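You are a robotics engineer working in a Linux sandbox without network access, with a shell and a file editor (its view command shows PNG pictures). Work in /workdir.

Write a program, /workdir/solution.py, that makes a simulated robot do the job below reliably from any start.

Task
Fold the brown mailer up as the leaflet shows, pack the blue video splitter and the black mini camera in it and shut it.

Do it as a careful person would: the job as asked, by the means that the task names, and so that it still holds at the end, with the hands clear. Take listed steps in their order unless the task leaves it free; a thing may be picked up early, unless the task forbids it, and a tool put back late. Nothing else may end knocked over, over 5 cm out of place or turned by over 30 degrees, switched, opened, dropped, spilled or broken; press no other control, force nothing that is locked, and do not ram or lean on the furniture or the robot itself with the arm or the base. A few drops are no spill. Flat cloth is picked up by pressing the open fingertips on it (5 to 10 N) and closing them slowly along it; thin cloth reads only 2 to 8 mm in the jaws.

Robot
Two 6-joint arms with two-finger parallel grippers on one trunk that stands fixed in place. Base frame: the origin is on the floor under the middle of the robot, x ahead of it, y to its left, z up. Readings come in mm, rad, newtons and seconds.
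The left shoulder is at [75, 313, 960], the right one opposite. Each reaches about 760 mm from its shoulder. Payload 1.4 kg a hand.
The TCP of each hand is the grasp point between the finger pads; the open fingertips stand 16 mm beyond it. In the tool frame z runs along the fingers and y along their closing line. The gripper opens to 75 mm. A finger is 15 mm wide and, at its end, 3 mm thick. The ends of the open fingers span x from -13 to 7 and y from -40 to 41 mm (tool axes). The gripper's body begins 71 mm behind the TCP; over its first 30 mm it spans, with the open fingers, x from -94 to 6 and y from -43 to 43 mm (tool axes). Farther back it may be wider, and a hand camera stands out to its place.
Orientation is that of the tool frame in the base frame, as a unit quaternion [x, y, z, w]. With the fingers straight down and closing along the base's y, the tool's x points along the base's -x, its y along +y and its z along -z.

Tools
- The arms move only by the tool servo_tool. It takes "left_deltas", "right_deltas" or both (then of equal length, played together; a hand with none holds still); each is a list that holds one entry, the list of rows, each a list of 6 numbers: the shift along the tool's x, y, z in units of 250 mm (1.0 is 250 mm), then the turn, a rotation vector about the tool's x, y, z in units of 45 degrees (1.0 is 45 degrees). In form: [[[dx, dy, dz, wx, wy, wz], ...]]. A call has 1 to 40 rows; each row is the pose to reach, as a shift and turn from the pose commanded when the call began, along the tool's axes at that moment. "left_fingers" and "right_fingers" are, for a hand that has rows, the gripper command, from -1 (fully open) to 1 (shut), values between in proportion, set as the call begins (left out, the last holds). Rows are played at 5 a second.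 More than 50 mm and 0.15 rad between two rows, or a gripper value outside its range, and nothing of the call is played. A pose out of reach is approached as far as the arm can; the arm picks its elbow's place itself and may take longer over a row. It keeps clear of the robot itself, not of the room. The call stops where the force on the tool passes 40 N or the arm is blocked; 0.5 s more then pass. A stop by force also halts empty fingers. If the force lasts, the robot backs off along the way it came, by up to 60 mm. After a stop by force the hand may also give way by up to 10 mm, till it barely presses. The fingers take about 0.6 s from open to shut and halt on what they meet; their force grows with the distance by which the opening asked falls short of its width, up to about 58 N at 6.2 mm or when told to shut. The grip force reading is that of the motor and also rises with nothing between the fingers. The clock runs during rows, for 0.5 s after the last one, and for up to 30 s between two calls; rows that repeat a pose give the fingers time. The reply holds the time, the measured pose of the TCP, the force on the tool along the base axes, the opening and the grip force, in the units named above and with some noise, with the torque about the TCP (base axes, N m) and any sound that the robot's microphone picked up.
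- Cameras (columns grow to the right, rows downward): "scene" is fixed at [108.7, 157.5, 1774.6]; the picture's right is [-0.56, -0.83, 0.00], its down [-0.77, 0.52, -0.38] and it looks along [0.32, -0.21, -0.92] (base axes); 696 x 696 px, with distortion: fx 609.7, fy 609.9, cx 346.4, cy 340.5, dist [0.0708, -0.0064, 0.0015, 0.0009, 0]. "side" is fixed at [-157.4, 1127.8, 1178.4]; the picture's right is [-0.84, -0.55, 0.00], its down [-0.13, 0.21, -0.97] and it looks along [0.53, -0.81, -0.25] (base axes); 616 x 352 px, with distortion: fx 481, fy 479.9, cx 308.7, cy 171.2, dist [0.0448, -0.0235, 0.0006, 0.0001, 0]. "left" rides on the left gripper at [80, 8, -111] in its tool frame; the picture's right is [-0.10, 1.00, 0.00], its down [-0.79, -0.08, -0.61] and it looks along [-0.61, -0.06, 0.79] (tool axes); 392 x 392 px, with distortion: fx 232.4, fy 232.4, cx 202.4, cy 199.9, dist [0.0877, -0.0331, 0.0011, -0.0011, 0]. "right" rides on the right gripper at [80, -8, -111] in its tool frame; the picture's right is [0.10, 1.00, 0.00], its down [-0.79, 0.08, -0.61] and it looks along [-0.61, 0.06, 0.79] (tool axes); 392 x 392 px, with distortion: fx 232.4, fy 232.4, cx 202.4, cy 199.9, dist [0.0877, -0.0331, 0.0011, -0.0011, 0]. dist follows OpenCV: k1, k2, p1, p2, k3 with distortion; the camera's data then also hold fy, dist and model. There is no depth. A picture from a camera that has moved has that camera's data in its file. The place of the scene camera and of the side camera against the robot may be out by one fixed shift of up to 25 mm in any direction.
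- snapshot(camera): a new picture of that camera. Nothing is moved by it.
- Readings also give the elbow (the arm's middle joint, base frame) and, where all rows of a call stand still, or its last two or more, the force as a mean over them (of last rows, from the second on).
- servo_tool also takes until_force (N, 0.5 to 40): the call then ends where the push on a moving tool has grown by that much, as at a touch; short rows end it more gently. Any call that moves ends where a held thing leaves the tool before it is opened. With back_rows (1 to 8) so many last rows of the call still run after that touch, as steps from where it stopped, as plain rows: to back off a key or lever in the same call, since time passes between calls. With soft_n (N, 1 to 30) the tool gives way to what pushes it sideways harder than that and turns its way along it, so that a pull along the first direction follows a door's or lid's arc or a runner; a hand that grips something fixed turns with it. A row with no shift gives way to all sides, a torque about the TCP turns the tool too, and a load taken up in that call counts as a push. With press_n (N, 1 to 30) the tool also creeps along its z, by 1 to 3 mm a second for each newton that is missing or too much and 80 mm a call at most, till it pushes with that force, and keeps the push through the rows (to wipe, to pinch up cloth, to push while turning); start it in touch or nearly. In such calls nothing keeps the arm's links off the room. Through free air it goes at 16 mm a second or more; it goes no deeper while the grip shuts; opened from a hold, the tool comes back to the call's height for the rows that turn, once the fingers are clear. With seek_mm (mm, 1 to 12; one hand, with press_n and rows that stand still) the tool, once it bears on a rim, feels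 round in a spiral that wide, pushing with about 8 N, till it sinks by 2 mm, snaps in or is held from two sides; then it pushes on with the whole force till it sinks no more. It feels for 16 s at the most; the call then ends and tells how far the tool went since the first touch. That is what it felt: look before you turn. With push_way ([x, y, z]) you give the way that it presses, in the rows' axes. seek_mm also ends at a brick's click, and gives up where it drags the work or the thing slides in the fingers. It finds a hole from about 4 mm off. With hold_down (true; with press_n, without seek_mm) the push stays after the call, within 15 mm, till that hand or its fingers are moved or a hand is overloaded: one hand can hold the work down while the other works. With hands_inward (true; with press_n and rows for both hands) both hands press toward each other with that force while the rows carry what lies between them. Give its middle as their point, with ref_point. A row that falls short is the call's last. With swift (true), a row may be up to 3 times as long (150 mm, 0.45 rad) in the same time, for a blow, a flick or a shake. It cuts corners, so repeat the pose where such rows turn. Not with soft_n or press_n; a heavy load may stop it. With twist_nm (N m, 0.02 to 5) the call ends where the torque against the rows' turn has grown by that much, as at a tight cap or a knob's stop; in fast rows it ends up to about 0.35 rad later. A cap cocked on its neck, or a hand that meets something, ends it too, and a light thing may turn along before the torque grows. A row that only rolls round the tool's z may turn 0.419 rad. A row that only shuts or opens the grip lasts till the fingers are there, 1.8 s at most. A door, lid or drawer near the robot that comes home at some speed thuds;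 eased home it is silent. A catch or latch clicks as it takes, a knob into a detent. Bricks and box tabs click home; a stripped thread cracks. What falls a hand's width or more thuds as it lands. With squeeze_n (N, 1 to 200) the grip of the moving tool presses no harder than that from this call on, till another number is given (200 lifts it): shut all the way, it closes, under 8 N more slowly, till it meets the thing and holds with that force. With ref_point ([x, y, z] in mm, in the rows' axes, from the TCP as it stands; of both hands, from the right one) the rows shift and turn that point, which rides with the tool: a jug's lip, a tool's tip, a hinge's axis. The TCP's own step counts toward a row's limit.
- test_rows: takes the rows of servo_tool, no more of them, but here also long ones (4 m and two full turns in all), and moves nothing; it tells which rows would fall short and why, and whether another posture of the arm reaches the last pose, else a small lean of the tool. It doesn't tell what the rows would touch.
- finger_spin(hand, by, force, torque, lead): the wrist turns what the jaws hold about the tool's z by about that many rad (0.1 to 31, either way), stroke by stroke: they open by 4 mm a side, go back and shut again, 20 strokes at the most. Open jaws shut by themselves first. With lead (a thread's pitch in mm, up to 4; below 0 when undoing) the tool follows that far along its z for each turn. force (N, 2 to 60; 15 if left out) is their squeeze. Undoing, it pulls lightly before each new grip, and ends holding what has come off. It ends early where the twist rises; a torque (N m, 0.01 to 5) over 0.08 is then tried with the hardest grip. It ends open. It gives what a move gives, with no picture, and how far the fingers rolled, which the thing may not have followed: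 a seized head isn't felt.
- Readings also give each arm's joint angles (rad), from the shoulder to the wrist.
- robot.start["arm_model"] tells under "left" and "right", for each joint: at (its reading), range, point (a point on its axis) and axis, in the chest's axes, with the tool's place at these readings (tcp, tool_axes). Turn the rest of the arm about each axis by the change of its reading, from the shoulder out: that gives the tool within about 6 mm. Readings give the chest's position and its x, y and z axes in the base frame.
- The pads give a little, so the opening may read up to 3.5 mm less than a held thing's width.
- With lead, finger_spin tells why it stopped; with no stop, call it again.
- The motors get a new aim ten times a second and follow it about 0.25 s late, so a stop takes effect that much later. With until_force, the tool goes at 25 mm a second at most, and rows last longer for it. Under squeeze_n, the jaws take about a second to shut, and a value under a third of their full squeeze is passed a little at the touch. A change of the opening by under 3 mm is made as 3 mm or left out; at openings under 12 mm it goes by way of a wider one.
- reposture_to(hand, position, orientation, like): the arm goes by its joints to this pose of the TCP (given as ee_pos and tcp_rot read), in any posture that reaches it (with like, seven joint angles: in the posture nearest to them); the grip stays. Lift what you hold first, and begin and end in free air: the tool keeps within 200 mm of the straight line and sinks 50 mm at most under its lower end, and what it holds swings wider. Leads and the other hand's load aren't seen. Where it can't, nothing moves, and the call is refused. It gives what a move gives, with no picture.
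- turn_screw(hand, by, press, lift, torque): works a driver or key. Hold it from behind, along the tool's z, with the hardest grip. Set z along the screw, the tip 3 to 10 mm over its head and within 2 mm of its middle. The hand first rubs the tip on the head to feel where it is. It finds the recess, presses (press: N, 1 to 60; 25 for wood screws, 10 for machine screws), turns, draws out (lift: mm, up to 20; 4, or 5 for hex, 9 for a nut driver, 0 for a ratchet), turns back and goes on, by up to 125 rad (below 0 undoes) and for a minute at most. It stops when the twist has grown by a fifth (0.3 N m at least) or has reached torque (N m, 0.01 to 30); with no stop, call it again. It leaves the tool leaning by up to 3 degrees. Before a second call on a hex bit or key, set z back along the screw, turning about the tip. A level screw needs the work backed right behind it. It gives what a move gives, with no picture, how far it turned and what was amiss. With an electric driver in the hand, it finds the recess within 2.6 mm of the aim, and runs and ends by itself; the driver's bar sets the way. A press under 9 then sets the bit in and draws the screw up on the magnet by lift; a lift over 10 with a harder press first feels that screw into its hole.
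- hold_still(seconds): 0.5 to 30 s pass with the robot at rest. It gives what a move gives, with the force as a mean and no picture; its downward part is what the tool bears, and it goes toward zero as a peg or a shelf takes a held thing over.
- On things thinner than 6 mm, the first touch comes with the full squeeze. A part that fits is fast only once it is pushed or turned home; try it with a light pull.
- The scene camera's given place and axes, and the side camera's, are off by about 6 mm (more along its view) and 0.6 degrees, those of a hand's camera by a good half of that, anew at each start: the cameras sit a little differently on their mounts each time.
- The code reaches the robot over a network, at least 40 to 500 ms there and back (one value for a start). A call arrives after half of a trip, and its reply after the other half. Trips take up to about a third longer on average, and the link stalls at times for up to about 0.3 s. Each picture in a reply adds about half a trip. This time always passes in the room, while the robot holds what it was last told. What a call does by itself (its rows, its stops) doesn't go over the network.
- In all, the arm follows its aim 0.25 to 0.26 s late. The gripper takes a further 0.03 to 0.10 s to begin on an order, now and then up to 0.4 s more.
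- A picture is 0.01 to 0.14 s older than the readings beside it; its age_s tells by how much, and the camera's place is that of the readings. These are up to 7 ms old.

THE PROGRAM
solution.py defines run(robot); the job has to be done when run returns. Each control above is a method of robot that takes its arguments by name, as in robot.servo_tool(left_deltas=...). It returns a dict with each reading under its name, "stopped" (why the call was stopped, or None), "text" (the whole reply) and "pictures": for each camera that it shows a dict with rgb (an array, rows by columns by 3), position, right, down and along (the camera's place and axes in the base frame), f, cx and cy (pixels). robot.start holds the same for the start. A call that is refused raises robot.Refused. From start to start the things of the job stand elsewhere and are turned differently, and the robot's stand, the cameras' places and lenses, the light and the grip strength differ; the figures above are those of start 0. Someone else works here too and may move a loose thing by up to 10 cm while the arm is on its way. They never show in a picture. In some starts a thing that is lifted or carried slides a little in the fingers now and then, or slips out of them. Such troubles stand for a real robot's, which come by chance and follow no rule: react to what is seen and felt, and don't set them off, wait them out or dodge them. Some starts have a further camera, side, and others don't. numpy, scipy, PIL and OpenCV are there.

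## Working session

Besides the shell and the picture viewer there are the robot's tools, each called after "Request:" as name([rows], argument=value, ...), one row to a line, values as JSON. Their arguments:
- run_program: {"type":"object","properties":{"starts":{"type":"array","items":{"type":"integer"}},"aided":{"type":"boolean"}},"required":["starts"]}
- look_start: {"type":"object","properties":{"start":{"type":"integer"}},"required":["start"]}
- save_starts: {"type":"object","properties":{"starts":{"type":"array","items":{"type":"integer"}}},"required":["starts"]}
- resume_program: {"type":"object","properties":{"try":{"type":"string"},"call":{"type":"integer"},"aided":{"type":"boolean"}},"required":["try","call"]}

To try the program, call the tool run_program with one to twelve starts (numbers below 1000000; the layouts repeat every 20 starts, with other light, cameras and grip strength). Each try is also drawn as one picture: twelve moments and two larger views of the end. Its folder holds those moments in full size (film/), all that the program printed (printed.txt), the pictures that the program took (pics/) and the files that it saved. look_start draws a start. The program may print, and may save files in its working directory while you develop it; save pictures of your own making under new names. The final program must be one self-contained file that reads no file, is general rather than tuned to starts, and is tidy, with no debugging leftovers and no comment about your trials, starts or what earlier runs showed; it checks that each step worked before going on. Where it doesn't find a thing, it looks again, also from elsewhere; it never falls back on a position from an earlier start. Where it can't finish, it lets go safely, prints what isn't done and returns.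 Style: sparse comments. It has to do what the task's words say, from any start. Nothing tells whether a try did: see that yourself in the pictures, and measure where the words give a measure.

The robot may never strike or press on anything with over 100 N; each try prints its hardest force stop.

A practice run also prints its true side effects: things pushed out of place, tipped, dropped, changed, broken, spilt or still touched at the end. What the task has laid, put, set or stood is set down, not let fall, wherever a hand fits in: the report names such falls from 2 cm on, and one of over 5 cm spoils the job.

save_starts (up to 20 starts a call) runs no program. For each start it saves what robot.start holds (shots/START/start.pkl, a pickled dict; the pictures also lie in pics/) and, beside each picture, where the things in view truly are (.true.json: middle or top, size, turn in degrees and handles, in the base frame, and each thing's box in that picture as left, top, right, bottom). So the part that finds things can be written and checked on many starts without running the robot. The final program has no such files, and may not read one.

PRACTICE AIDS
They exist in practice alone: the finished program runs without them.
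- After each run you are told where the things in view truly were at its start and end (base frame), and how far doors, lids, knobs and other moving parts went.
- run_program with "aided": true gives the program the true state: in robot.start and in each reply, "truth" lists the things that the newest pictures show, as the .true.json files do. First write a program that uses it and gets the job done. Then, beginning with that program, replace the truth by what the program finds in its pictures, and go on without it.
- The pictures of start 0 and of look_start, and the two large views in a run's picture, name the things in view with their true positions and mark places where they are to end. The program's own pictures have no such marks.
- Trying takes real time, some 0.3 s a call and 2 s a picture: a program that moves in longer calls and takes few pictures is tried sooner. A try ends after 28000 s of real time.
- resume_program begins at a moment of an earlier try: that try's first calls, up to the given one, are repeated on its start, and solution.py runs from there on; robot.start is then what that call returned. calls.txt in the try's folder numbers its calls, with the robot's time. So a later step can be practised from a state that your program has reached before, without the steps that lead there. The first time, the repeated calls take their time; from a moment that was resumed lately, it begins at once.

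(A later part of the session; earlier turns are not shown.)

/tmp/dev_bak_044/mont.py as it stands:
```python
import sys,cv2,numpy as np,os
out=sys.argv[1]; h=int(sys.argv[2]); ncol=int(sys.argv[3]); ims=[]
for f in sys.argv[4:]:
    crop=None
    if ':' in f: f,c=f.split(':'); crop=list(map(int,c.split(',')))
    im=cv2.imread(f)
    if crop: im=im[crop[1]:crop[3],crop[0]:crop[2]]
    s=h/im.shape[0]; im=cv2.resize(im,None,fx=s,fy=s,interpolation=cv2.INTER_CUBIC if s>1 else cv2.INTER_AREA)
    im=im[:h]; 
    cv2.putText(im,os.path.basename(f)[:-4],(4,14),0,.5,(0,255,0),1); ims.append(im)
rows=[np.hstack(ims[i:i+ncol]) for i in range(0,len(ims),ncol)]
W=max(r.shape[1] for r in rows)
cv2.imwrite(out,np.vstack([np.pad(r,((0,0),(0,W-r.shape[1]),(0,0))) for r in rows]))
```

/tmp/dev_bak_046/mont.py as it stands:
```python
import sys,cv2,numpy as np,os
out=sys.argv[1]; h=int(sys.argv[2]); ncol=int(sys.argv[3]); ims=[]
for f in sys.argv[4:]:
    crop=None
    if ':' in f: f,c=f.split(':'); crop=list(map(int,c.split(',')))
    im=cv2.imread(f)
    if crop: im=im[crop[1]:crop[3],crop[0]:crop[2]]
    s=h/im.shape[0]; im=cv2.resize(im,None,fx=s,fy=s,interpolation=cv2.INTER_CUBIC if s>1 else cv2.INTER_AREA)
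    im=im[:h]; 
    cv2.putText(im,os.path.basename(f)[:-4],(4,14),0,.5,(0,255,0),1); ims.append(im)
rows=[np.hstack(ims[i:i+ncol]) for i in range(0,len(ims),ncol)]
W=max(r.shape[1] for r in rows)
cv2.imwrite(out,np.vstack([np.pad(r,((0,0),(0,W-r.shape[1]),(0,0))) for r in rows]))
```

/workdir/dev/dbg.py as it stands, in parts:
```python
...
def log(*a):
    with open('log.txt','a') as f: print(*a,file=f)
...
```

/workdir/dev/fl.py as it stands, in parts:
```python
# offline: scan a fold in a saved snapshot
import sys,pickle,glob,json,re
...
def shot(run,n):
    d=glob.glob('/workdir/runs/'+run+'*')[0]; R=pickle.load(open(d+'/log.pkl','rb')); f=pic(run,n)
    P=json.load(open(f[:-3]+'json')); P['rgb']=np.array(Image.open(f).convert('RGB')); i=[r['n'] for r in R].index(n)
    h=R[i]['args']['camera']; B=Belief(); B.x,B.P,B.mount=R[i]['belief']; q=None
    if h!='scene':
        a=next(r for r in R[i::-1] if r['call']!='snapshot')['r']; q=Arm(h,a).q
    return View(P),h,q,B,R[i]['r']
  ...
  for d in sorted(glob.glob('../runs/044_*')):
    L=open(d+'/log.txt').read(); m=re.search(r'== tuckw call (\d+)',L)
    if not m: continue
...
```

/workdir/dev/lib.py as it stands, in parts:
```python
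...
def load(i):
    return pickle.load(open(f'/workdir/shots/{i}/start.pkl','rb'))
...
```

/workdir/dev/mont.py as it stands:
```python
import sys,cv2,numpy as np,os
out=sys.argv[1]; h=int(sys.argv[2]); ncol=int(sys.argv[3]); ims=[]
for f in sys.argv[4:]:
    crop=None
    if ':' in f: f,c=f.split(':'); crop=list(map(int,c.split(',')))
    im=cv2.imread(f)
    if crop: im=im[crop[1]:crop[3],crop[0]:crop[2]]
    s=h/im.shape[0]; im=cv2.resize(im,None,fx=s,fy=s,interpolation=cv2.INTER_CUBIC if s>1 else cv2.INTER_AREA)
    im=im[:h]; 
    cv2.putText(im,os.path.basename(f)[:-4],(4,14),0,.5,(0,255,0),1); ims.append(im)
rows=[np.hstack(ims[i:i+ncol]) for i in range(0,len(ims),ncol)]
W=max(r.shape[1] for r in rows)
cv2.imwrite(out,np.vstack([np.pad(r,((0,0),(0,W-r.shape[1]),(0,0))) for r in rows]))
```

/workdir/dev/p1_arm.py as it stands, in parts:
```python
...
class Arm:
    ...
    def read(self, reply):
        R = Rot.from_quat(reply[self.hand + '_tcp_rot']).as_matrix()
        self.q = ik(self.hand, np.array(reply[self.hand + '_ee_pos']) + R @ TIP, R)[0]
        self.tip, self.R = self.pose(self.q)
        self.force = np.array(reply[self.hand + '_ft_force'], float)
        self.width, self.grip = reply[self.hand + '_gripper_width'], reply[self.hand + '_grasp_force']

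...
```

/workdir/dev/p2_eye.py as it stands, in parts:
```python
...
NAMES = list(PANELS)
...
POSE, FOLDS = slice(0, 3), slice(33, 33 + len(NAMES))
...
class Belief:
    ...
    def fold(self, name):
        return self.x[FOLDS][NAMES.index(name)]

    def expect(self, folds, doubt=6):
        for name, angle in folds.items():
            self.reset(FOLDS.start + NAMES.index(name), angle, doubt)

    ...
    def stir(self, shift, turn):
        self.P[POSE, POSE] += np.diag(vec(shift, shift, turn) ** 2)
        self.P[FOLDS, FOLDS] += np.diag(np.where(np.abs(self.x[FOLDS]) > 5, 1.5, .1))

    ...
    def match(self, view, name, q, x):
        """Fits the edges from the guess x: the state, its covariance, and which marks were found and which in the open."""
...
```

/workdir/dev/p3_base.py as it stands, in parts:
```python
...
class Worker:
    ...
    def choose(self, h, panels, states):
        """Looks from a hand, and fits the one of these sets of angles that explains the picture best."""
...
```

```bash
cd /workdir/dev; cat > ch.py <<'E'
# offline: per-state fits at every choose() picture
from fl import *
import os
WS=[(-3,53),(-3,40),(0,53),(12,60),(8,45),(23,25),(38,10),(25,87),(40,87)]
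LS=[(89, 90), (76, 100), (62, 45), (50, 56), (40, 54), (30, 54)]
out=[]
for d in sorted(glob.glob('../runs/04[4-9]_*')):
    if not os.path.exists(d+'/log.txt'): continue
    L=open(d+'/log.txt').read().split('\n'); R=pickle.load(open(d+'/log.pkl','rb'))
    snaps=[r['n'] for r in R if r['call']=='snapshot']; last=0; k=0
    for l in L:
        m=re.search(r'#(\d+) ',l)
        if m: last=int(m[1])
        m=re.match(r"\s+CHOSE (\w+) \('lid', '([\w ]+)'\) (\S+) true (\S+)",l)
        if not m or 'nan' in m[4]: continue
        h=m[1]; n=next(n for n in snaps if n>last and next(r for r in R if r['n']==n)['args']['camera']==h); last=n
        try: v,h,q,B,r=shot(d[8:],n)
        except Exception as e: print('skip',d,n,e); continue
        B.stir(3,1); res=[]; before=(B.fold('lid'),B.fold(m[2]))
        for st in (LS if m[2]=='flap' else WS):
            B.expect(dict(zip(('lid',m[2]),st))); x,_,f,s=B.match(v,h,q,B.x)
            res.append((st,x[FOLDS][NAMES.index('lid')],x[FOLDS][NAMES.index(m[2])],len(f),len(s)))
        out.append((d[8:],n,h,m[2],eval(m[4]),eval(m[3]),before,res))
pickle.dump(out,open('/tmp/ch.pkl','wb')); print(len(out))
E
time python3 ch.py
```

```text
Traceback (most recent call last):
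  File "/workdir/dev/ch.py", line 9, in <module>
    L=open(d+'/log.txt').read().split('\n'); R=pickle.load(open(d+'/log.pkl','rb'))
                                                           ~~~~^^^^^^^^^^^^^^^^^^^
FileNotFoundError: [Errno 2] No such file or directory: '../runs/045_start322/log.pkl'

real	0m37.590s
user	1m5.445s
sys	0m0.188s
```

```bash
cd /workdir/dev; sed -i "s#if not os.path.exists(d+'/log.txt')#if not os.path.exists(d+'/log.pkl')#" ch.py; time python3 ch.py; cat > ch2.py <<'E'
import pickle,numpy as np
D=pickle.load(open('/tmp/ch.pkl','rb'))
for pen in (1,1.5,2,3,4):
  for kind in ('wing','flap'):
    bad=[]
    for run,n,h,p,t,c,b,res in D:
        if not p.endswith(kind): continue
        r=max(res,key=lambda r:r[3]-pen*(r[4]-r[3]))
        if abs(r[1]-t[0])>6 or abs(r[2]-t[1])>20: bad.append('%s#%d%s t%s f%.0f,%.0f'%(run[-3:],n,h[0],t,r[1],r[2]))
    print(pen,kind,len(bad),bad)
E
python3 ch2.py
```

```text
114
1 wing 4 ['328#270r t(-5, 51) f1,42', '331#279r t(-5, 52) f2,45', '340#350l t(4, 40) f19,86', '340#352r t(4, 38) f20,53']
1 flap 0 []
1.5 wing 4 ['328#270r t(-5, 51) f1,42', '331#279r t(-5, 52) f2,45', '340#350l t(4, 40) f19,86', '340#352r t(4, 38) f20,53']
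1.5 flap 0 []
2 wing 4 ['328#270r t(-5, 51) f1,42', '331#279r t(-5, 52) f2,45', '340#350l t(4, 40) f16,45', '340#352r t(4, 38) f20,53']
2 flap 0 []
3 wing 4 ['328#270r t(-5, 51) f3,45', '331#279r t(-5, 52) f2,45', '340#350l t(4, 40) f16,45', '340#352r t(4, 38) f19,45']
3 flap 0 []
4 wing 4 ['328#270r t(-5, 51) f3,45', '331#279r t(-5, 52) f2,45', '340#350l t(4, 40) f16,45', '340#352r t(4, 38) f19,45']
4 flap 0 []
real	1m42.681s
user	2m58.258s
sys	0m0.241s
```

```bash
cd /workdir/dev; python3 - <<'E'
import pickle,numpy as np
D=pickle.load(open('/tmp/ch.pkl','rb'))
for run,n,h,p,t,c,b,res in D:
    if not p.endswith('wing'): continue
    r=max(res,key=lambda r:r[3]-2*(r[4]-r[3]))
    print(run[:3],run[-3:],n,h[0],'true',t,'chose',c,'new %.0f,%.0f %d/%d'%r[1:], '| from -3,53: %.0f,%.0f %d/%d'%res[0][1:], '| from 12,60: %.0f,%.0f %d/%d'%res[3][1:])
E
```

```text
044 312 250 l true (-1, 52) chose (-2, 53) new -3,53 302/331 | from -3,53: -3,53 302/331 | from 12,60: 8,68 294/348
044 312 251 r true (-1, 52) chose (2, 53) new 3,40 365/409 | from -3,53: 1,53 346/395 | from 12,60: 18,59 310/446
044 312 264 l true (40, 88) chose (42, 88) new 41,88 323/377 | from -3,53: -3,53 197/531 | from 12,60: 18,69 155/428
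044 312 265 r true (40, 88) chose (43, 88) new 42,88 304/331 | from -3,53: -15,53 194/583 | from 12,60: 10,64 197/539
044 313 263 l true (2, 50) chose (1, 57) new -2,45 320/343 | from -3,53: -3,53 315/337 | from 12,60: 1,57 336/379
044 313 264 r true (2, 54) chose (1, 53) new 1,53 378/404 | from -3,53: 1,53 378/404 | from 12,60: 8,56 415/484
044 313 277 l true (41, 88) chose (39, 87) new 39,87 355/408 | from -3,53: -3,53 139/455 | from 12,60: 16,69 155/467
044 313 278 r true (41, 88) chose (39, 87) new 39,87 310/339 | from -3,53: 4,62 133/415 | from 12,60: 17,70 127/379
044 316 274 l true (-2, 52) chose (-2, 53) new -3,53 312/321 | from -3,53: -3,53 312/321 | from 12,60: 17,59 234/336
044 316 275 r true (-2, 46) chose (0, 50) new 0,53 383/410 | from -3,53: -0,52 376/411 | from 12,60: 19,61 343/448
044 316 288 l true (41, 88) chose (41, 88) new 40,87 356/408 | from -3,53: -3,53 169/482 | from 12,60: 17,68 157/453
044 316 289 r true (41, 88) chose (40, 88) new 40,88 359/399 | from -3,53: -0,53 186/466 | from 12,60: 20,71 181/451
044 320 274 l true (-1, 52) chose (0, 56) new -0,56 444/474 | from -3,53: -2,53 401/418 | from 12,60: -0,56 444/474
044 320 275 r true (-1, 49) chose (0, 53) new -0,53 461/498 | from -3,53: -0,53 461/498 | from 12,60: 5,56 497/585
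044 320 288 l true (40, 88) chose (41, 88) new 41,88 350/419 | from -3,53: -3,53 190/453 | from 12,60: 19,72 184/455
044 320 289 r true (40, 88) chose (40, 89) new 39,89 365/413 | from -3,53: 5,66 179/498 | from 12,60: 10,68 203/552
044 322 284 l true (-3, 52) chose (-1, 55) new -1,55 450/469 | from -3,53: -2,53 402/407 | from 12,60: -1,55 450/469
044 322 285 r true (-3, 49) chose (-3, 53) new -2,42 417/465 | from -3,53: -3,53 368/414 | from 12,60: 18,61 309/452
044 322 298 l true (40, 88) chose (42, 87) new 40,87 369/414 | from -3,53: -10,53 240/587 | from 12,60: 17,70 194/436
044 322 299 r true (40, 88) chose (41, 88) new 41,88 346/392 | from -3,53: -8,53 198/600 | from 12,60: 18,71 188/509
044 328 269 l true (-5, 52) chose (-5, 53) new -5,44 449/484 | from -3,53: -14,53 418/509 | from 12,60: 18,61 370/467
044 328 270 r true (-5, 51) chose (-1, 53) new 1,42 454/530 | from -3,53: -1,53 417/485 | from 12,60: 20,62 384/532
044 328 283 l true (39, 88) chose (36, 89) new 38,88 306/346 | from -3,53: -4,53 167/443 | from 12,60: 14,69 183/451
044 328 284 r true (39, 88) chose (37, 87) new 37,87 332/375 | from -3,53: -14,53 214/578 | from 12,60: 15,70 184/483
044 331 278 l true (-5, 51) chose (-5, 53) new -5,53 421/469 | from -3,53: -4,53 417/472 | from 12,60: 10,67 383/521
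044 331 279 r true (-5, 52) chose (1, 53) new 2,45 378/395 | from -3,53: 1,53 378/399 | from 12,60: 18,61 320/423
044 331 292 l true (41, 88) chose (39, 87) new 39,87 350/391 | from -3,53: -5,58 183/503 | from 12,60: 16,69 156/434
044 331 293 r true (41, 88) chose (40, 86) new 40,86 276/299 | from -3,53: -18,53 104/404 | from 12,60: 14,60 84/324
049 334 325 l true (-2, 52) chose (0, 53) new -0,53 349/361 | from -3,53: -0,53 349/361 | from 12,60: 5,59 361/403
049 334 327 r true (-2, 47) chose (-1, 53) new 1,39 446/483 | from -3,53: -1,53 413/435 | from 12,60: 18,67 345/442
049 334 341 l true (41, 88) chose (41, 88) new 40,88 259/274 | from -3,53: -2,53 111/344 | from 12,60: 17,60 108/353
049 334 343 r true (41, 88) chose (40, 88) new 40,88 344/358 | from -3,53: 3,53 144/438 | from 12,60: 16,70 150/393
049 335 288 l true (-3, 52) chose (0, 60) new 1,45 403/452 | from -3,53: -2,53 409/467 | from 12,60: -0,61 442/517
049 335 290 r true (-3, 51) chose (6, 61) new -0,39 458/529 | from -3,53: -2,53 408/463 | from 12,60: -1,59 451/519
049 335 304 l true (40, 88) chose (40, 87) new 39,87 308/368 | from -3,53: -2,53 139/395 | from 12,60: 15,66 152/420
049 335 306 r true (40, 88) chose (40, 88) new 39,88 316/357 | from -3,53: -3,53 162/464 | from 12,60: 15,69 125/416
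049 337 326 l true (-2, 52) chose (-1, 55) new -3,39 371/399 | from -3,53: -4,53 338/350 | from 12,60: 0,58 359/388
049 337 328 r true (-2, 50) chose (-1, 53) new 1,40 428/481 | from -3,53: -1,53 383/421 | from 12,60: 8,58 416/506
049 337 342 l true (41, 88) chose (42, 87) new 40,87 351/399 | from -3,53: -3,53 193/431 | from 12,60: 17,69 176/413
049 337 344 r true (41, 88) chose (41, 89) new 41,89 370/414 | from -3,53: -12,53 210/604 | from 12,60: 19,71 175/491
049 338 304 l true (-3, 52) chose (-1, 55) new -1,55 381/418 | from -3,53: -3,53 339/367 | from 12,60: -1,55 381/418
049 338 306 r true (-3, 50) chose (4, 54) new 1,39 404/451 | from -3,53: -1,53 362/396 | from 12,60: 4,54 402/475
049 338 320 l true (40, 88) chose (42, 86) new 39,86 336/380 | from -3,53: -3,53 208/511 | from 12,60: 16,67 154/510
049 338 322 r true (40, 88) chose (40, 88) new 41,88 279/311 | from -3,53: 5,53 128/480 | from 12,60: 17,60 147/452
049 339 303 l true (-2, 52) chose (-1, 57) new -2,40 481/520 | from -3,53: -2,53 437/459 | from 12,60: -1,59 470/509
049 339 305 r true (-2, 45) chose (0, 53) new -1,42 417/462 | from -3,53: -0,53 391/439 | from 12,60: 1,60 367/407
049 339 319 l true (41, 88) chose (41, 87) new 40,87 386/434 | from -3,53: 1,58 201/548 | from 12,60: 19,69 221/490
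049 339 321 r true (41, 88) chose (41, 89) new 41,89 355/400 | from -3,53: -1,53 152/457 | from 12,60: 19,70 148/457
049 340 318 l true (-4, 52) chose (0, 58) new -0,40 414/446 | from -3,53: -1,53 383/400 | from 12,60: 1,61 403/438
049 340 320 r true (-4, 49) chose (8, 57) new -2,41 477/519 | from -3,53: -2,53 421/460 | from 12,60: 7,58 471/551
049 340 334 l true (-4, 40) chose (-10, 53) new -2,40 343/376 | from -3,53: -11,53 289/325 | from 12,60: -0,60 301/378
049 340 336 r true (-4, 40) chose (5, 53) new -2,39 469/536 | from -3,53: -0,53 411/487 | from 12,60: 8,58 436/567
049 340 350 l true (4, 40) chose (19, 83) new 16,45 315/388 | from -3,53: 9,53 315/446 | from 12,60: 16,57 338/451
049 340 352 r true (4, 38) chose (20, 52) new 20,53 441/530 | from -3,53: -12,54 348/568 | from 12,60: 20,53 441/530
049 341 321 l true (-4, 52) chose (-4, 53) new -5,53 387/399 | from -3,53: -5,53 388/403 | from 12,60: -1,61 402/466
049 341 323 r true (-4, 44) chose (-2, 53) new -1,41 390/448 | from -3,53: -2,53 324/353 | from 12,60: 14,49 278/392
049 341 337 l true (36, 88) chose (37, 88) new 37,88 276/315 | from -3,53: -4,53 144/443 | from 12,60: 15,69 145/447
049 341 339 r true (36, 88) chose (37, 89) new 37,89 248/293 | from -3,53: -1,53 106/359 | from 12,60: 17,49 104/421
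049 342 316 l true (-2, 51) chose (0, 55) new 0,56 368/397 | from -3,53: -1,53 327/340 | from 12,60: 0,56 368/397
049 342 318 r true (-2, 48) chose (0, 53) new 2,42 388/438 | from -3,53: 0,53 343/383 | from 12,60: 18,60 276/413
049 342 332 l true (40, 88) chose (40, 88) new 40,88 308/356 | from -3,53: -9,53 172/505 | from 12,60: 17,68 148/384
049 342 334 r true (40, 88) chose (40, 88) new 40,88 363/372 | from -3,53: 2,53 175/458 | from 12,60: 17,71 167/480
049 343 297 l true (-3, 51) chose (-1, 53) new 2,45 305/311 | from -3,53: -2,53 320/337 | from 12,60: 16,59 262/351
049 343 299 r true (-3, 48) chose (0, 53) new -0,42 414/448 | from -3,53: 3,53 365/423 | from 12,60: 17,62 312/456
049 343 313 l true (39, 88) chose (38, 87) new 38,87 286/335 | from -3,53: -3,53 155/441 | from 12,60: 17,70 152/402
049 343 315 r true (39, 88) chose (39, 88) new 39,88 334/377 | from -3,53: 0,60 169/453 | from 12,60: 15,69 146/430
049 344 310 l true (-3, 53) chose (-3, 53) new -3,40 406/434 | from -3,53: -3,53 364/374 | from 12,60: 16,57 335/457
049 344 312 r true (-3, 50) chose (3, 53) new 1,41 426/473 | from -3,53: -2,53 378/412 | from 12,60: 17,62 326/448
049 344 326 l true (40, 88) chose (40, 87) new 40,87 337/400 | from -3,53: 3,53 186/542 | from 12,60: 16,70 177/458
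049 344 328 r true (40, 88) chose (39, 88) new 39,88 362/413 | from -3,53: 1,53 202/572 | from 12,60: 14,70 177/520
049 345 322 l true (-4, 52) chose (-1, 55) new -1,56 519/538 | from -3,53: -1,53 471/485 | from 12,60: -1,56 519/538
049 345 324 r true (-4, 48) chose (2, 58) new -2,41 434/479 | from -3,53: -1,53 384/417 | from 12,60: 1,58 420/466
049 345 338 l true (41, 88) chose (39, 87) new 39,87 348/443 | from -3,53: 2,53 182/501 | from 12,60: 7,64 201/572
049 345 340 r true (41, 88) chose (41, 88) new 40,88 371/415 | from -3,53: 4,62 180/533 | from 12,60: 16,71 183/454
049 346 318 l true (-3, 52) chose (-1, 54) new -1,55 372/415 | from -3,53: -3,53 332/369 | from 12,60: -1,55 372/415
049 346 320 r true (-3, 49) chose (0, 53) new -1,53 289/330 | from -3,53: -1,53 289/330 | from 12,60: 18,61 250/370
049 346 334 l true (41, 88) chose (40, 88) new 40,88 329/381 | from -3,53: -12,53 181/520 | from 12,60: 16,68 148/413
049 346 336 r true (41, 88) chose (41, 90) new 41,90 257/275 | from -3,53: -3,53 89/342 | from 12,60: 16,60 65/321
```

```bash
cd /workdir/dev; python3 mont.py /tmp/a.png 520 3 ../runs/049_start340/fit331_scene.png:200,150,500,450 ../runs/049_start340/fit347_scene.png:200,150,500,450 ../runs/049_start340/fit352_right.png; cat p1_arm.py
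```

```text
# ---------------------------------------------------------------- arms

LOW = vec(-2.583, -1.536, 0.035, -1.536, 0.035, -2.059)
HIGH = vec(3.019, 2.059, 3.054, 1.536, 3.107, 2.059)
STIFF = vec(80, 80, 80, 10, 10, 10) * 1000           # N mm per rad
DEAD = np.radians([.25, .72, .48, .4, .3, .33])      # joint friction, as an angle
WRIST = vec(-44, 0, -166.3)


def fk(hand, q):
    """Fingertip, orientation, joint points and joint axes."""
    s, d = SIGN[hand], np.degrees(q)
    foot = vec(60, 300 * s, 960)
    R = rz(-s * d[0])
    across, shoulder = R[:, 1], foot + R @ (20, 0, 0)
    R = R @ ry(d[1])
    elbow = shoulder + R @ (0, 0, 264)
    R = R @ ry(d[2] - 90)
    knuckle = elbow + R @ (245, 0, 60)
    R = R @ ry(d[3] - 90)
    wrist, fifth = knuckle + R @ (0, 0, -74), s * R[:, 0]
    R = R @ rx(s * (d[4] - 90)) @ rz(s * d[5])
    axes = np.array([(0, 0, -s), across, across, across, fifth, s * R[:, 2]])
    R = R @ DOWN
    return wrist + R @ (TIP - WRIST), R, np.array([foot, shoulder, elbow, knuckle, wrist, wrist]), axes


def ik(hand, tip, R):
    """Joint angles and how far they stay from their ends (rad)."""
    s = SIGN[hand]
    w = tip + R @ (WRIST - TIP) - (60, 300 * s, 960)
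    azimuth = np.arctan2(w[1], w[0])
    M = rz(-np.degrees(azimuth)) @ R @ DOWN
    pitch, yaw, roll = np.arctan2(M[0, 2], M[2, 2]), -np.arcsin(np.clip(M[1, 2], -1, 1)), np.arctan2(M[1, 0], M[1, 1])
    x, z = np.hypot(w[0], w[1]) - 20 + 74 * np.sin(pitch), w[2] + 74 * np.cos(pitch)
    fore = np.hypot(245, 60)
    c = (x * x + z * z - 264 ** 2 - fore ** 2) / (2 * 264 * fore)
    bend = np.arccos(np.clip(c, -1, 1))
    q2 = np.arctan2(x, z) - np.arctan2(fore * np.sin(bend), 264 + fore * np.cos(bend))
    q3 = bend + np.arctan2(60, 245)
    q = vec(-s * azimuth, q2, q3, pitch + np.pi - q2 - q3, np.pi / 2 + s * yaw, s * roll)
    return q, min((q - LOW).min(), (HIGH - q).min(), (1 - c) * 5)


def jacobian(hand, q):
    tip, _, points, axes = fk(hand, q)
    return np.c_[np.cross(axes, tip - points), axes].T


def between(a, b, share):
    return a[0] + (b[0] - a[0]) * share, a[1] @ ex(rv(a[1].T @ b[1]) * share)


class Arm:
    """One arm: turns wanted fingertip poses and pushes into commands for its soft joints."""

    def __init__(self, hand, reply):
        self.hand, self.offset, self.slack = hand, np.zeros(6), np.zeros(3)
        self.read(reply)
        self.halt()
        self.lose(0, 0)

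    def pose(self, q):
        tip, R = fk(self.hand, q + self.offset)[:2]
        return tip + self.slack, R

    def read(self, reply):
        R = Rot.from_quat(reply[self.hand + '_tcp_rot']).as_matrix()
        self.q = ik(self.hand, np.array(reply[self.hand + '_ee_pos']) + R @ TIP, R)[0]
        self.tip, self.R = self.pose(self.q)
        self.force = np.array(reply[self.hand + '_ft_force'], float)
        self.width, self.grip = reply[self.hand + '_gripper_width'], reply[self.hand + '_grasp_force']

    def halt(self):
        self.aim, self.q_aim, self.drag = (self.tip, self.R, np.zeros(6)), self.q, np.zeros(6)

    def lever(self):
        """How a shift and turn of the base frame moves the tool."""
        return np.block([[np.eye(3), np.cross(np.eye(3), self.tip).T], [np.zeros((3, 3)), np.eye(3)]])

    def spread(self, shift, turn):
        back = np.linalg.inv(self.lever())
        return back @ np.diag(np.repeat((shift, turn), 3) ** 2) @ back.T

    def lose(self, shift, turn, sent=None):
        """The command has jumped to about this pose, or else the measured one."""
        self.sent, self.doubt = sent or fk(self.hand, self.q)[:2], self.spread(shift, turn)

    def anchor(self):
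        """Hanging free, the arm shows where its command truly is."""
        if not self.aim[2].any():
            (p, R), (p0, R0), H = fk(self.hand, self.q)[:2], fk(self.hand, self.q_aim)[:2], self.lever()
            if np.linalg.norm(p - p0) > 18:
                self.doubt = self.doubt + self.spread(20, .06)
            gain = self.doubt @ H.T @ np.linalg.inv(H @ self.doubt @ H.T + np.diag(np.repeat((2.2, .008), 3) ** 2))
            shift, turn = np.split(gain @ np.r_[p - p0, rv(R @ R0.T)], 2)
            self.doubt = self.doubt - gain @ H @ self.doubt
            self.sent = ex(turn) @ (self.sent[0] - p) + p + shift + np.cross(turn, p), ex(turn) @ self.sent[1]

    def correct(self, error):
        self.offset, self.slack = np.radians(error[:6]), error[6:9].copy()
        self.tip, self.R = self.pose(self.q)
        self.aim = (*self.pose(self.q_aim), self.aim[2])

    def plan(self, way, step, turn):
        """Wanted (tip, R, push) for every row."""
        rows, (p0, R0, f0) = [], self.aim
        for p, R, f, *own in way:
            w, f = rv(R0.T @ R), np.r_[f, 0, 0, 0][:6]
            n = max(np.linalg.norm(p - p0) / (own[0] if own else step), np.linalg.norm(w) / turn,
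                    np.linalg.norm((f - f0)[:3]) / 5, 1)
            n = int(np.ceil(n - 1e-3))
            rows += [(p0 + (p - p0) * k / n, R0 @ ex(w * k / n), f0 + (f - f0) * k / n) for k in range(1, n + 1)]
            p0, R0, f0 = p, R, f
        return rows

    def command(self, row):
        q = np.clip(ik(self.hand, row[0] - self.slack, row[1])[0] - self.offset, LOW + .07, HIGH - .07)
        self.drag = np.clip(self.drag + (q - self.q_aim) / np.radians(.15), -1, 1)
        self.aim, self.q_aim = row, q
        q = q + DEAD * self.drag + jacobian(self.hand, q).T @ row[2] / STIFF
        return fk(self.hand, np.clip(q, LOW + .07, HIGH - .07))[:2]

    def delta(self, pose, since):
        (p, R), (p0, R0) = pose, since
        return np.r_[R0.T @ (p - R @ TIP - p0 + R0 @ TIP) / 250, rv(R0.T @ R) / (np.pi / 4)]


class Body:
    def __init__(self, robot):
        self.robot, self.reply = robot, robot.start
        self.arm = {h: Arm(h, robot.start) for h in HANDS}
        self.clicks, self.slackened = 0, []

    def take(self, reply):
        self.reply = reply
        for arm in self.arm.values():
            arm.read(reply)

    def move(self, ways, jaws=None, step=42, turn=.12, rest=0, **options):
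        """Plays ways of (tip, R, push) for one hand or both."""
        while self.slackened:
            arm = self.arm[self.slackened.pop()]
            held, arm.aim = arm.aim, (*arm.aim[:2], np.zeros(6))
            if held[2].any():
                self.move({arm.hand: [held]})
        ways = {**{h: [self.arm[h].aim] for h in jaws or {}}, **ways}
        if not ways:
            return
        rows = {h: self.arm[h].plan(way, step, turn) for h, way in ways.items()}
        rows = {h: [self.arm[h].aim] + r + r[-1:] * (max(map(len, rows.values())) + rest - len(r)) for h, r in rows.items()}
        played = [(0, {h: self.arm[h].sent for h in rows})]
        for k in range(1, max(map(len, rows.values()))):
            last, now = played[-1][1], {h: self.arm[h].command(rows[h][k]) for h in rows}
            d = np.array([self.arm[h].delta(now[h], last[h]) for h in rows])
            n = int(max(np.linalg.norm(d[:, :3], axis=1).max() / .19, np.linalg.norm(d[:, 3:], axis=1).max() / .18)) + 1
            played += [(k, {h: between(last[h], now[h], j / n) for h in rows}) for j in range(1, n + 1)]
        for first in range(0, len(played) - 1, 40):
            part, args = played[first:first + 41], dict(options)
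            for h in rows:
                arm = self.arm[h]
                args[h + '_deltas'] = [[arm.delta(row[h], arm.sent).tolist() for _, row in part[1:]]]
                if jaws and h in jaws:
                    args[h + '_fingers'] = float(np.clip(1 - jaws[h] / 37.5, -1, 1))
                arm.sent = part[-1][1][h]
            self.take(self.robot.servo_tool(**args))
            text = self.reply['text']
            self.clicks += text.count('click')
            if self.reply['stopped']:
                self.slackened = [h for h in HANDS if h not in rows]
                for h, arm in self.arm.items():
                    arm.lose(4, .015)
                    if h in rows:
                        arm.halt()
                row = re.search(r'stopped in row (\d+).*left the tool', text)
                if not row:
                    raise Upset
                k = part[min(int(row[1]), len(part) - 1)][0]
                return self.move({h: r[min(k, len(r) - 1 - rest):len(r) - rest] for h, r in rows.items()},
                                 jaws, step, turn, rest, **options)
            short = re.search(r'(\w+) hand out of reach.*row (\d+): .*short by ([\d.]+) mm', text)
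            if short:
                return self.give_up(rows, *part[min(int(short[2]), len(part) - 1) - 1:][:2], short[1], float(short[3]))

    def give_up(self, rows, reached, barred, hand, short):
        """The robot ended the call between these two rows, at the end of its reach or to keep clear of itself."""
        share = np.clip(1 - short / (np.linalg.norm(barred[1][hand][0] - reached[1][hand][0]) + .1), 0, 1)
        for h, way in rows.items():
            self.arm[h].command(way[min(reached[0], barred[0] - 1)])
            self.arm[h].lose(6, .03, between(reached[1][h], barred[1][h], share))
        if any(np.linalg.norm(way[-1][0] - self.arm[h].aim[0]) > 12 for h, way in rows.items()):
            raise Upset

    def look(self, camera):
        if camera in HANDS:      # the links swing on after the motors have stopped
            self.take(self.robot.hold_still(seconds=.6))
        return self.robot.snapshot(camera=camera)['pictures'][camera]
```

View /tmp/a.png

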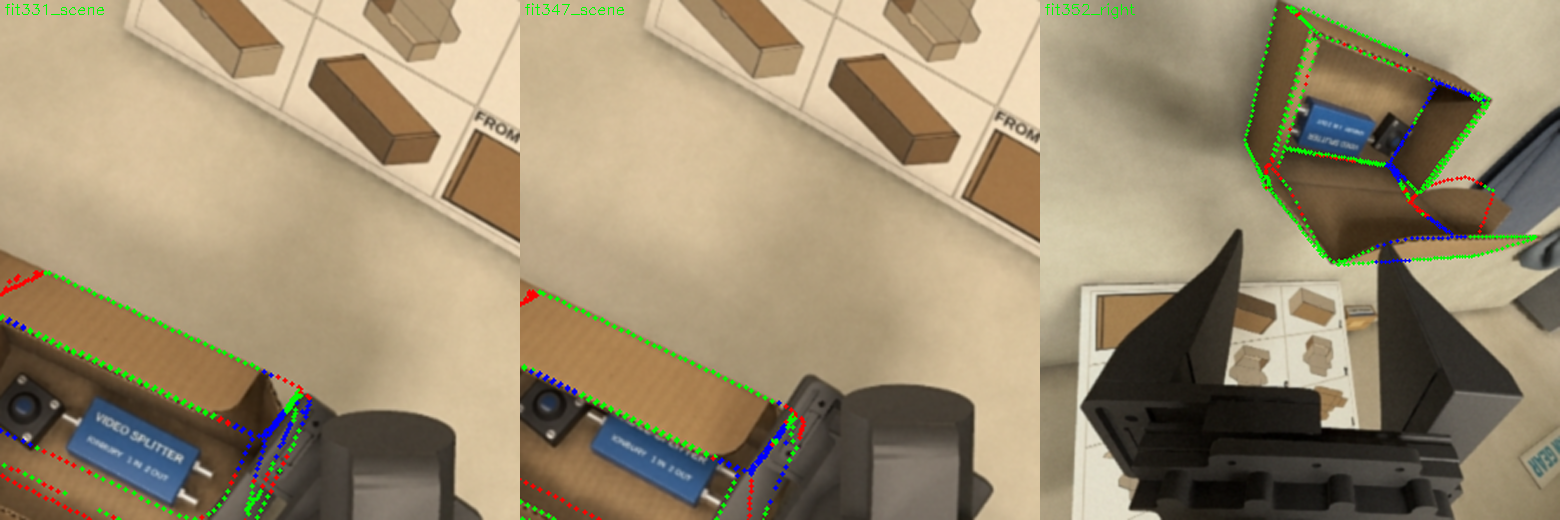

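```bash
cd /workdir/dev; for d in ../runs/049_* ../runs/044_*; do echo -n "${d: -3} "; grep -h "^tuck_wings:1[35] " $d/log.txt | head -5 | sed -E 's/.* L [^ ]+ (e[^ ]+) .*\| R [^ ]+ (e[^ ]+) .*/\1 \2;/' | tr '\n' ' '; echo; done; cat p4_fold.py
```

```text
334 e3,-3,-1 e-2,-2,-0; e8,-4,-2 e-7,-3,1; e6,-6,-2 e-6,-7,-4; e6,-3,1 e-7,-3,-2; e5,-1,2 e-5,-1,1; 
335 e1,-0,-2 e-1,-0,-0; e6,-0,-1 e-6,-0,1; e5,-7,-4 e-4,-8,-5; e6,-4,-2 e-5,-5,-2; e5,0,1 e-3,-1,0; 
337 e1,-2,-2 e-2,-2,-1; e6,-3,-2 e-5,-4,1; e5,-6,-3 e-5,-7,-4; e5,-2,-1 e-5,-4,-1; e4,1,0 e-4,-1,1; 
338 e2,-1,1 e-2,2,1; e9,2,5 e-7,1,4; e8,-7,-1 e-5,-7,-1; e7,-4,1 e-6,-3,1; e5,-2,1 e-6,1,2; 
339 e1,-0,1 e-2,-1,-1; e5,-3,-1 e-6,-3,0; e5,-5,-3 e-5,-6,-4; e4,-3,-0 e-5,-5,-0; e3,-1,1 e-4,-2,1; 
340 e-22,12,-1 e24,12,1; e-38,26,3 e39,26,5; e-40,36,14 e41,33,16; e-38,39,13 e38,49,23; e1,-6,-4 e-10,-8,4; 
341 e2,-1,0 e-3,3,3; e5,-3,1 e-6,1,2; e6,-6,-1 e-6,-6,-2; e6,-2,1 e-6,-3,1; e5,-0,3 e-5,1,4; 
342 e2,-2,-2 e-3,-1,1; e5,-2,-0 e-7,-1,1; e5,-6,-2 e-6,-7,-4; e4,-3,-1 e-6,-4,-2; e3,0,1 e-5,1,2; 
343 e2,-1,-0 e-3,2,3; e7,-3,-0 e-6,1,4; e6,-6,-1 e-6,-5,-3; e6,-3,1 e-6,-2,-0; e5,-1,2 e-5,1,2; 
344 e-0,-1,-2 e-2,-0,-1; e4,-2,-2 e-8,-1,1; e5,-7,-2 e-6,-6,-3; e5,-3,1 e-5,-3,0; e4,-0,2 e-5,1,2; 
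345 e4,-0,-0 e-3,-0,-0; e7,-2,-2 e-7,-2,-1; e6,-7,-4 e-6,-7,-5; e5,-3,-1 e-6,-4,-2; e4,-1,1 e-5,-1,-0; 
346 e2,1,0 e-4,1,2; e6,-1,-2 e-9,1,4; e5,-6,-3 e-7,-6,-2; e5,-2,0 e-7,-2,1; e5,1,2 e-5,1,3; 
312 
313 
314 
315 
316 
317 
318 
319 
320 
322 
328 
331 


# ---------------------------------------------------------------- folding

class Folder(Worker):
    def pry(self, h, hinge, way, length, O, force, lift, upto):
        """Lands an open finger beside a flat panel, leans its pad on the edge and raises it by friction."""
        outer = 16 * O[:, 1] * np.sign(O[:, 1] @ way)
        pad = lambda p, f=NONE, *own: (p - outer, O, np.r_[f, np.cross(outer, f)], *own)
        hinge = hinge * (1, 1, 0)
        spot = hinge + way * (length + 6)
        self.go({h: [pad(spot + 35 * Z), pad(spot + 10 * Z, NONE, 15)]}, {h: 32}, rest=1)
        self.check(h)
        self.go({h: [pad(spot + 2 * Z, NONE, 5), pad(spot, -2 * Z, 5)]})
        hinge[2] = (self.tip(h) + outer)[2]
        for k in range(3):
            self.go({h: [pad(hinge + way * (length - 2), -(3 + k) * way - (2 - .5 * k) * Z, 3)]})
            reach = (self.tip(h) + outer - hinge) @ way
            if reach < length:
                break
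        row = lambda a, share=1: pad(hinge + spoke(way, a) * (reach - 1), -force * spoke(way, a) + spoke(way, a + 90) * lift * share)
        start = np.degrees(15 / length)
        self.go({h: [pad(hinge + way * (reach - 1), -force * way - 2 * Z)] * 2 + [row(start * k, k) for k in (.25, .5, .75, 1)]})
        if np.linalg.norm(self.tip(h) + outer - hinge) > reach - 14:
            self.go({h: [row(a) for a in np.linspace(start, upto, 7)[1:]]}, step=10, rest=1)
        end = self.tip(h) + outer
        self.go({h: [pad(end - 4 * Z + 6 * way), pad(end + 20 * way), pad(end + 22 * way + 16 * Z)]}, step=12)

    def lift(self, h, hinge, way, length, O, force, lift, angles, width):
        """Leans a pad on the edge of a panel that stands a little off the table, and raises it further."""
        outer = width / 2 * O[:, 1] * np.sign(O[:, 1] @ way)
        depth = min(length * spoke(way, angles[0])[2] - 3, 16)
        pad = lambda a, gap, f=NONE: (hinge + length * spoke(way, a) - depth * (Z + way * abs(O[2, 1])) + gap * way - outer,
                                      O, np.r_[f, np.cross(outer, f)])
        row = lambda a, share: pad(a, -1, -force * spoke(way, a) + spoke(way, a + 90) * lift * share)
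        self.go({h: [(pad(angles[0], 14)[0] + 40 * Z, O), pad(angles[0], 14)]}, {h: width}, step=25)
        self.go({h: [pad(angles[0], 0), row(angles[0], 0)] + [row(a, 1) for a in np.linspace(*angles, 9)[1:]]}, step=10, rest=2)
        p = self.tip(h)
        self.go({h: [(p + 8 * way - 6 * Z, O), (p + 34 * way - 6 * Z, O), (p + 36 * way + 20 * Z, O)]}, step=15)

    def arc(self, hinge, way, length, angles, O, push, overlap=13):
        """Carries a raised panel round its crease: by its edge while it rises, by its face from there on."""
        def row(a):
            p = length * spoke(way, a) - overlap * Z + 4 * way if a < 90 else (length - overlap) * spoke(way, a) + 4 * spoke(way, a - 90)
            along = max(a + 90, 150)
            return np.maximum(hinge + p, (-999, -999, 6)), O(a), push * spoke(way, along) / np.sin(np.radians(along - a))
        return [row(a) for a in angles]

    def back_ear(self, h):
        s, o, name = SIDE[h], OTHER[h], h + ' back ear'
        hinge, way = vec(105 * s, 82, CARD / 2), s * U
        front = self.lean(h, [(172 * s, 82, 90), (65 * s, 82, 90)], out=10, least=4)
        O = lambda a: stance(h, 0, front, np.interp(a, (90, 150), (15, 5)))
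        hold = stance(o, 15, self.lean(o, [(-62 * s, 40, 100)], 15, 14), 14)
        pressing = self.pressing(-62 * s, 40, hold, 18)
        self.unpark(*HANDS)
        holding = np.linalg.norm(self.aim(o)[0] - pressing[-1][0]) < 12
        self.go({h: self.up(h) + [((150 * s, 82, 90), O(0))], o: pressing[-1:] if holding else self.up(o) * 3 + pressing}, {h: 0, o: 0})
        if self.belief.fold(name) < 14:
            self.pry(h, hinge, way, 54, O(0), 4.5, 1.8, 60)
            self.belief.expect({name: 24}, 10)
        a = self.measure(h, name, 0, 100)
        if a >= 14:
            rows = self.arc(hinge, way, 54, np.linspace(a, 170, 10), O, 2)
            start = rows[0][0] + 16 * way
            self.go({h: [(start + 30 * Z, O(a)), (start, O(a))] + rows + [((65 * s, 82, 7), O(170), -4 * Z)]}, {h: 0}, step=20, rest=4)
            self.go({h: self.arc(hinge, way, 54, (150, 125, 100, 80), O, 0) + [((128 * s, 82, 85), O(0))]}, step=25)
            self.belief.expect({name: 92}, 6)
            return self.measure(h, name, 0, 120) > 76

    def ear_pose(self, h, wall, front):
        """The hand on a back ear, with the back wall at this angle."""
        O = stance(h, 0, front)
        return vec(105 * SIDE[h], 59, 1.5) + 52 * spoke(V, 46 + wall) + 10 * O[:, 2], O

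    def ear_lean(self, h, wall, less=60):
        return self.lean(h, [self.ear_pose(h, wall, 0)[0] + Z * z for z in (0, 70)], least=int(max(wall - less, -12)))

    def press_base(self):
        O = stance('right', 90, 0, 25)
        self.go({'right': self.up('right', 140) + [((80, 35, 140), O)] + self.pressing(52, 33, O, 24)}, {'right': 31})

    def find_back(self):
        """A back wall that was let go has sunk, and its weight may have tipped the blank."""
        if self.belief.fold('back') > 48:
            if self.arm['right'].aim[2][2] > -5:
                self.press_base()
            self.belief.expect({'back': min(self.belief.fold('back'), 48) - 6}, 10)
            self.measure('left', 'back', 0, 70)

    def take_ear(self, h):
        lean = self.ear_lean(h, self.belief.fold('back'))
        off = lambda d: (self.ear_pose(h, self.belief.fold('back'), lean)[0] - d * stance(h, 0, lean)[:, 2], stance(h, 0, lean))

        def take():
            self.rise(h)
            self.go({h: self.up(h, 110) + [off(80), off(42)]}, {h: 45}, rest=1)
            self.check(h)
            self.go({h: [off(0)]}, step=20)
            self.pinch(h)
            return True
        self.insist('the back wall was not raised', take, h)
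        return lean

    def leave_ear(self, h):
        p, O = self.aim(h)
        if self.arm[h].aim[2][2] < -4:
            self.go({h: [(p, O)]})
        self.go({h: [(p, O)]}, {h: 35}, rest=2)
        self.go({h: [(p - 40 * O[:, 2] + 10 * Z, O), (p - 50 * O[:, 2] + 35 * Z, rx(6) @ O)]})

    def raise_back(self, lean, goal, most):
        """Both hands turn the back wall upright by its ears, stroke by stroke, and carry the mailer to the goal."""
        wall, start = self.belief.fold('back'), self.belief.x[POSE].copy()
        pose = lambda h, more=0: self.ear_pose(h, wall + more, lean[h] + more)
        while wall < 89:
            gain, ways = min(92 - wall, 58 - max(lean.values())), {h: [] for h in HANDS}
            for k in np.linspace(.125, 1, 8):
                self.belief.x[POSE] = start + (goal - start) * np.clip((k - .25) / .75, 0, 1)
                for h in HANDS:
                    ways[h].append(self.world(*pose(h, gain * min(1, k * 1.15)), -2.5 * Z))
            wall, start, lean = wall + gain, goal, {h: a + gain for h, a in lean.items()}
            self.belief.expect({'back': wall}, 4)
            self.body.move(ways, step=25, rest=2)
            for h in HANDS:
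                if wall < 89 or lean[h] > most + 4:
                    self.go({h: [pose(h)]}, {h: 24}, rest=1)
                    lean[h] = self.ear_lean(h, wall, 60 if wall < 89 else wall - most)
                    self.go({h: [pose(h)]})
                    self.pinch(h)
        return lean

    def rock(self, way, edge, beyond, force, angle):
        """Both hands tilt the mailer over an edge of its base, so that the table bends the panel beyond that edge."""
        held, pivot = {h: self.aim(h) for h in HANDS}, edge * way

        def row(h, a, share):
            R, f = ex(np.cross(Z, way) * np.radians(a)), -force * share * Z
            p = pivot + R @ (held[h][0] - pivot)
            return p - (1.2 * way + abs(way[0]) * V) * a, R @ held[h][1], np.r_[f, np.cross((beyond * way - (p - pivot) * np.abs(way)), f)]
        angles = np.linspace(0, angle, 8)
        self.go({h: [row(h, a, min(a / 12, 1)) for a in angles] for h in HANDS}, rest=6)
        self.go({h: [row(h, a, .5) for a in (*angles[-2:1:-1], 7, 4.5, 2.5, 1, 0)] for h in HANDS})

    def station(self):
        """Where both hands reach all round the mailer."""
        return vec(400, max(np.interp(self.edge, (-372, -222), (-15, 100)), self.edge + 322), -90)

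    def square_up(self):
        self.find_back()
        lean = self.raise_back({h: self.take_ear(h) for h in HANDS}, self.station(), 25)
        self.rock(-V, 59, 38, 3.5, 40)
        self.leave_ear('right')
        self.go({'left': [self.ear_pose('left', 92 - less, lean['left'] - less) for less in (12, 24, 34)]})
        self.belief.expect({'back': 58, 'front': 15}, 4)
        self.see('right', 12, 4) or self.see('scene', 60, 15)
        self.press_base()
        self.leave_ear('left')
        self.belief.expect({'back': 43}, 6)
        return self.measure('left', 'back', 0, 70) > 25

    def front_wall(self):
        h, hinge = 'left', vec(-62, -59, CARD / 2)
        low = stance(h, 90, 14, 5)
        aside = [((-120, -50, 110), stance(h, 60, 6, 15))] if self.aim(h)[0][1] > -40 else []
        self.go({h: self.up(h, 110) + aside + [((-62, -115, 80), low)]}, {h: 40}, rest=1)
        a = self.measure(h, 'front', 0, 90)
        if a < 24:
            self.lift(h, hinge, -V, 68, low, 4.5, 4, (a, 72), 40)
            self.belief.expect({'front': 30}, 10)
            a = self.measure(h, 'front', 0, 60)
        if a > 18:
            O = lambda a: stance(h, 90, np.interp(a, (25, 60, 90, 150), (10, 14, 14, 5)), np.interp(a, (20, 90), (10, 25)))
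            rows = self.arc(hinge, -V, 68, np.linspace(a, 170, 12), O, 4.5)
            start = rows[0][0] - 14 * V
            self.go({h: [(start + 30 * Z, O(a)), (start, O(a))] + rows + [((-62, -4, 7), O(170), -8 * Z)]}, {h: 0}, step=20, rest=25)
            self.go({h: self.arc(hinge, -V, 68, (150, 125, 100, 80), O, 0) + [((-72, -85, 105), O(80))]}, step=25)
            self.belief.expect({'front': 92}, 6)
            return self.measure(h, 'front', 0, 120) > 76

    def pinch_front(self, h):
        O = stance(h, 90, 0, 25)
        grip = lambda z: (vec(72 * SIDE[h], -59, 1.5) + 40 * spoke(-V, self.belief.fold('front')) + z * Z, O)
        self.go({h: self.up(h, 110) + [grip(68), grip(42)]}, {h: 50}, rest=1)
        self.check(h)
        self.go({h: [grip(0)]}, step=25)
        self.pinch(h)
        self.go({h: [(*grip(0), -10 * Z)]})
        return True

    def leave_front(self, h):
        p, O = self.aim(h)
        self.go({h: [(p, O)]})
        self.go({}, {h: 45}, rest=1)
        self.go({h: [(p + 70 * Z, O)]})

    def front_ear(self, h):
        s, name, O = SIDE[h], h + ' front ear', stance(h, 10, 8, 10)
        at = lambda out, back, z=44: ((s * (105 + out), -59 + back, z), O)
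        self.rise(h)
        self.go({h: self.up(h, 115) + [at(38, -42, 115), at(38, -42, 80)]}, {h: 0})
        self.check(h)
        path = [at(38, -42), at(38, -15), at(30, 10), at(15, 27), at(0, 32), at(-20, 28), at(-34, 18)]
        self.go({h: path + [(*at(-39, 8), -3 * V)]}, step=20, rest=5)
        self.go({h: path[:3:-1] + [at(16, 32), at(22, 28, 110)]}, step=25)
        self.belief.expect({name: 92}, 6)
        return self.measure(h, name, 0, 120) > 76

    def front_ears(self):
        for h in HANDS:
            self.insist('the front wall was not held', lambda: self.pinch_front(h), h)
            if h == 'right':
                self.leave_front('left')
            self.insist('a front ear is not folded', lambda: self.front_ear(OTHER[h]), OTHER[h])
        return True

    def hold_back_wall(self):
        self.find_back()
        lean = {'left': self.take_ear('left')}
        if self.arm['right'].width < 10:
            self.leave_front('right')
        lean['right'] = self.take_ear('right')
        self.raise_back(lean, self.station() + (10, 0, 0), 44)
        for h in HANDS:
            self.rock(SIDE[h] * U, 108.5, 30, 2, 38)
            self.belief.expect({h + ' outer': 14}, 4)
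        self.go({'right': [(*self.aim('right'), -12 * Z)]})
        self.leave_ear('left')
        return self.measure('scene', 'back', 40, 100) > 82

    def side_wall(self, h):
        s = SIDE[h]
        way, foot = s * U, vec(108.5 * s, -12, CARD / 2)
        flat = stance(h, 0, 8, 12)
        self.go({h: self.up(h, 120) + [((200 * s, -22, 110), stance(h, 0, 25, 12)), ((215 * s, -22, 100), flat)]}, {h: 60}, rest=1)
        a = self.measure(h, h + ' outer', 0, 60)
        if a < 20:
            self.lift(h, foot, way, 141, flat, 2.2, 1.2, (a, 68), 60)
            self.belief.expect({h + ' outer': 30}, 6)
            self.belief.expect({h + ' top': 2, h + ' inner': 2}, 4)
            a = self.measure(h, h + ' outer', 0, 60)
        if a < 15:
            return False
        O = lambda a: stance(h, 0, np.interp(a, (20, 50), (30, 47)), np.interp(a, (50, 92), (12, 6)))
        rows = self.arc(foot + 44 * V, way, 141, np.linspace(a, 92, 8), O, 1.2, 17)
        start = rows[0][0] + 14 * way
        self.go({h: [(start + 50 * Z - 20 * V, O(a)), (start + 25 * Z, O(a)), (start, O(a))] + rows}, {h: 0}, step=22)
        inner = lambda u, z, width, f=NONE: (vec((u + width / 2) * s, 34, z), stance(h, 0, 47), f)
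        self.go({h: [inner(92, 110, 0, -2 * way), inner(84, 97, 0, -2 * way - Z)]}, step=12)
        self.go({h: [inner(81, 94, 60, -way - 1.5 * Z)]}, {h: 60}, step=12, rest=1)
        self.go({h: [inner(82, 75, 60, -way - 5 * Z), inner(74, 55, 60, -4.5 * Z), inner(70, 38, 60, -3 * Z)]}, step=12)
        self.go({h: [inner(80, 33, 42, -Z)]}, {h: 42}, step=12, rest=1)
        self.lock(h)
        self.go({h: [self.side_pose(h)]}, step=20)
        self.belief.expect({h + name: 90 for name in (' outer', ' top', ' inner', ' front ear', ' back ear')}, 2)
        return True

    def lock(self, h):
        """Pinches the doubled wall lightly, pushes it down with the gripper's body until both tabs click, then seats it."""
        at = lambda z, force=0: (vec(105 * SIDE[h], 34, z), stance(h, 0, 50), np.r_[-force * Z, 45 * force * U])
        home = self.body.clicks + 2
        for _ in range(6):
            with suppress(Upset):
                self.go({h: [at(32)]}, {h: 0}, step=8, rest=3)
                self.go({}, {h: 0}, rest=1, squeeze_n=6)
                self.go({h: [at(26, 12), at(21, 19)]}, step=3, rest=3)
            clicked = self.body.clicks >= home
            with suppress(Upset):
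                self.go({h: [at(19, 26)]}, step=3, rest=3)
            self.go({h: [(self.tip(h) + 4 * Z, at(0)[1])]})
            self.go({h: [at(33)]}, {h: 30}, squeeze_n=200, rest=1)
            if clicked:
                return
        raise Failed(f'lock the {h} wall')

    def side_pose(self, h, up=0):
        return vec(105 * SIDE[h], -8 - .3 * up, 50 + up), stance(h, 0, 42)

    def side_walls(self):
        self.insist('the left wall is not locked', lambda: self.side_wall('left'), 'left', tries=3)
        self.pinch('left', 5)
        self.go({'left': [(*self.side_pose('left'), -10 * Z)]})
        self.leave_ear('right')
        self.insist('the right wall is not locked', lambda: self.side_wall('right'), 'right', tries=3)
        self.go({'left': [self.side_pose('left')]})
        self.go({}, {'left': 30}, rest=1)
        self.go({h: [self.side_pose(h, 65)] for h in HANDS})
        self.belief.expect({'back': 90, 'front': 90}, 1)
        self.folded = True
        self.park(*HANDS)
        return True
```

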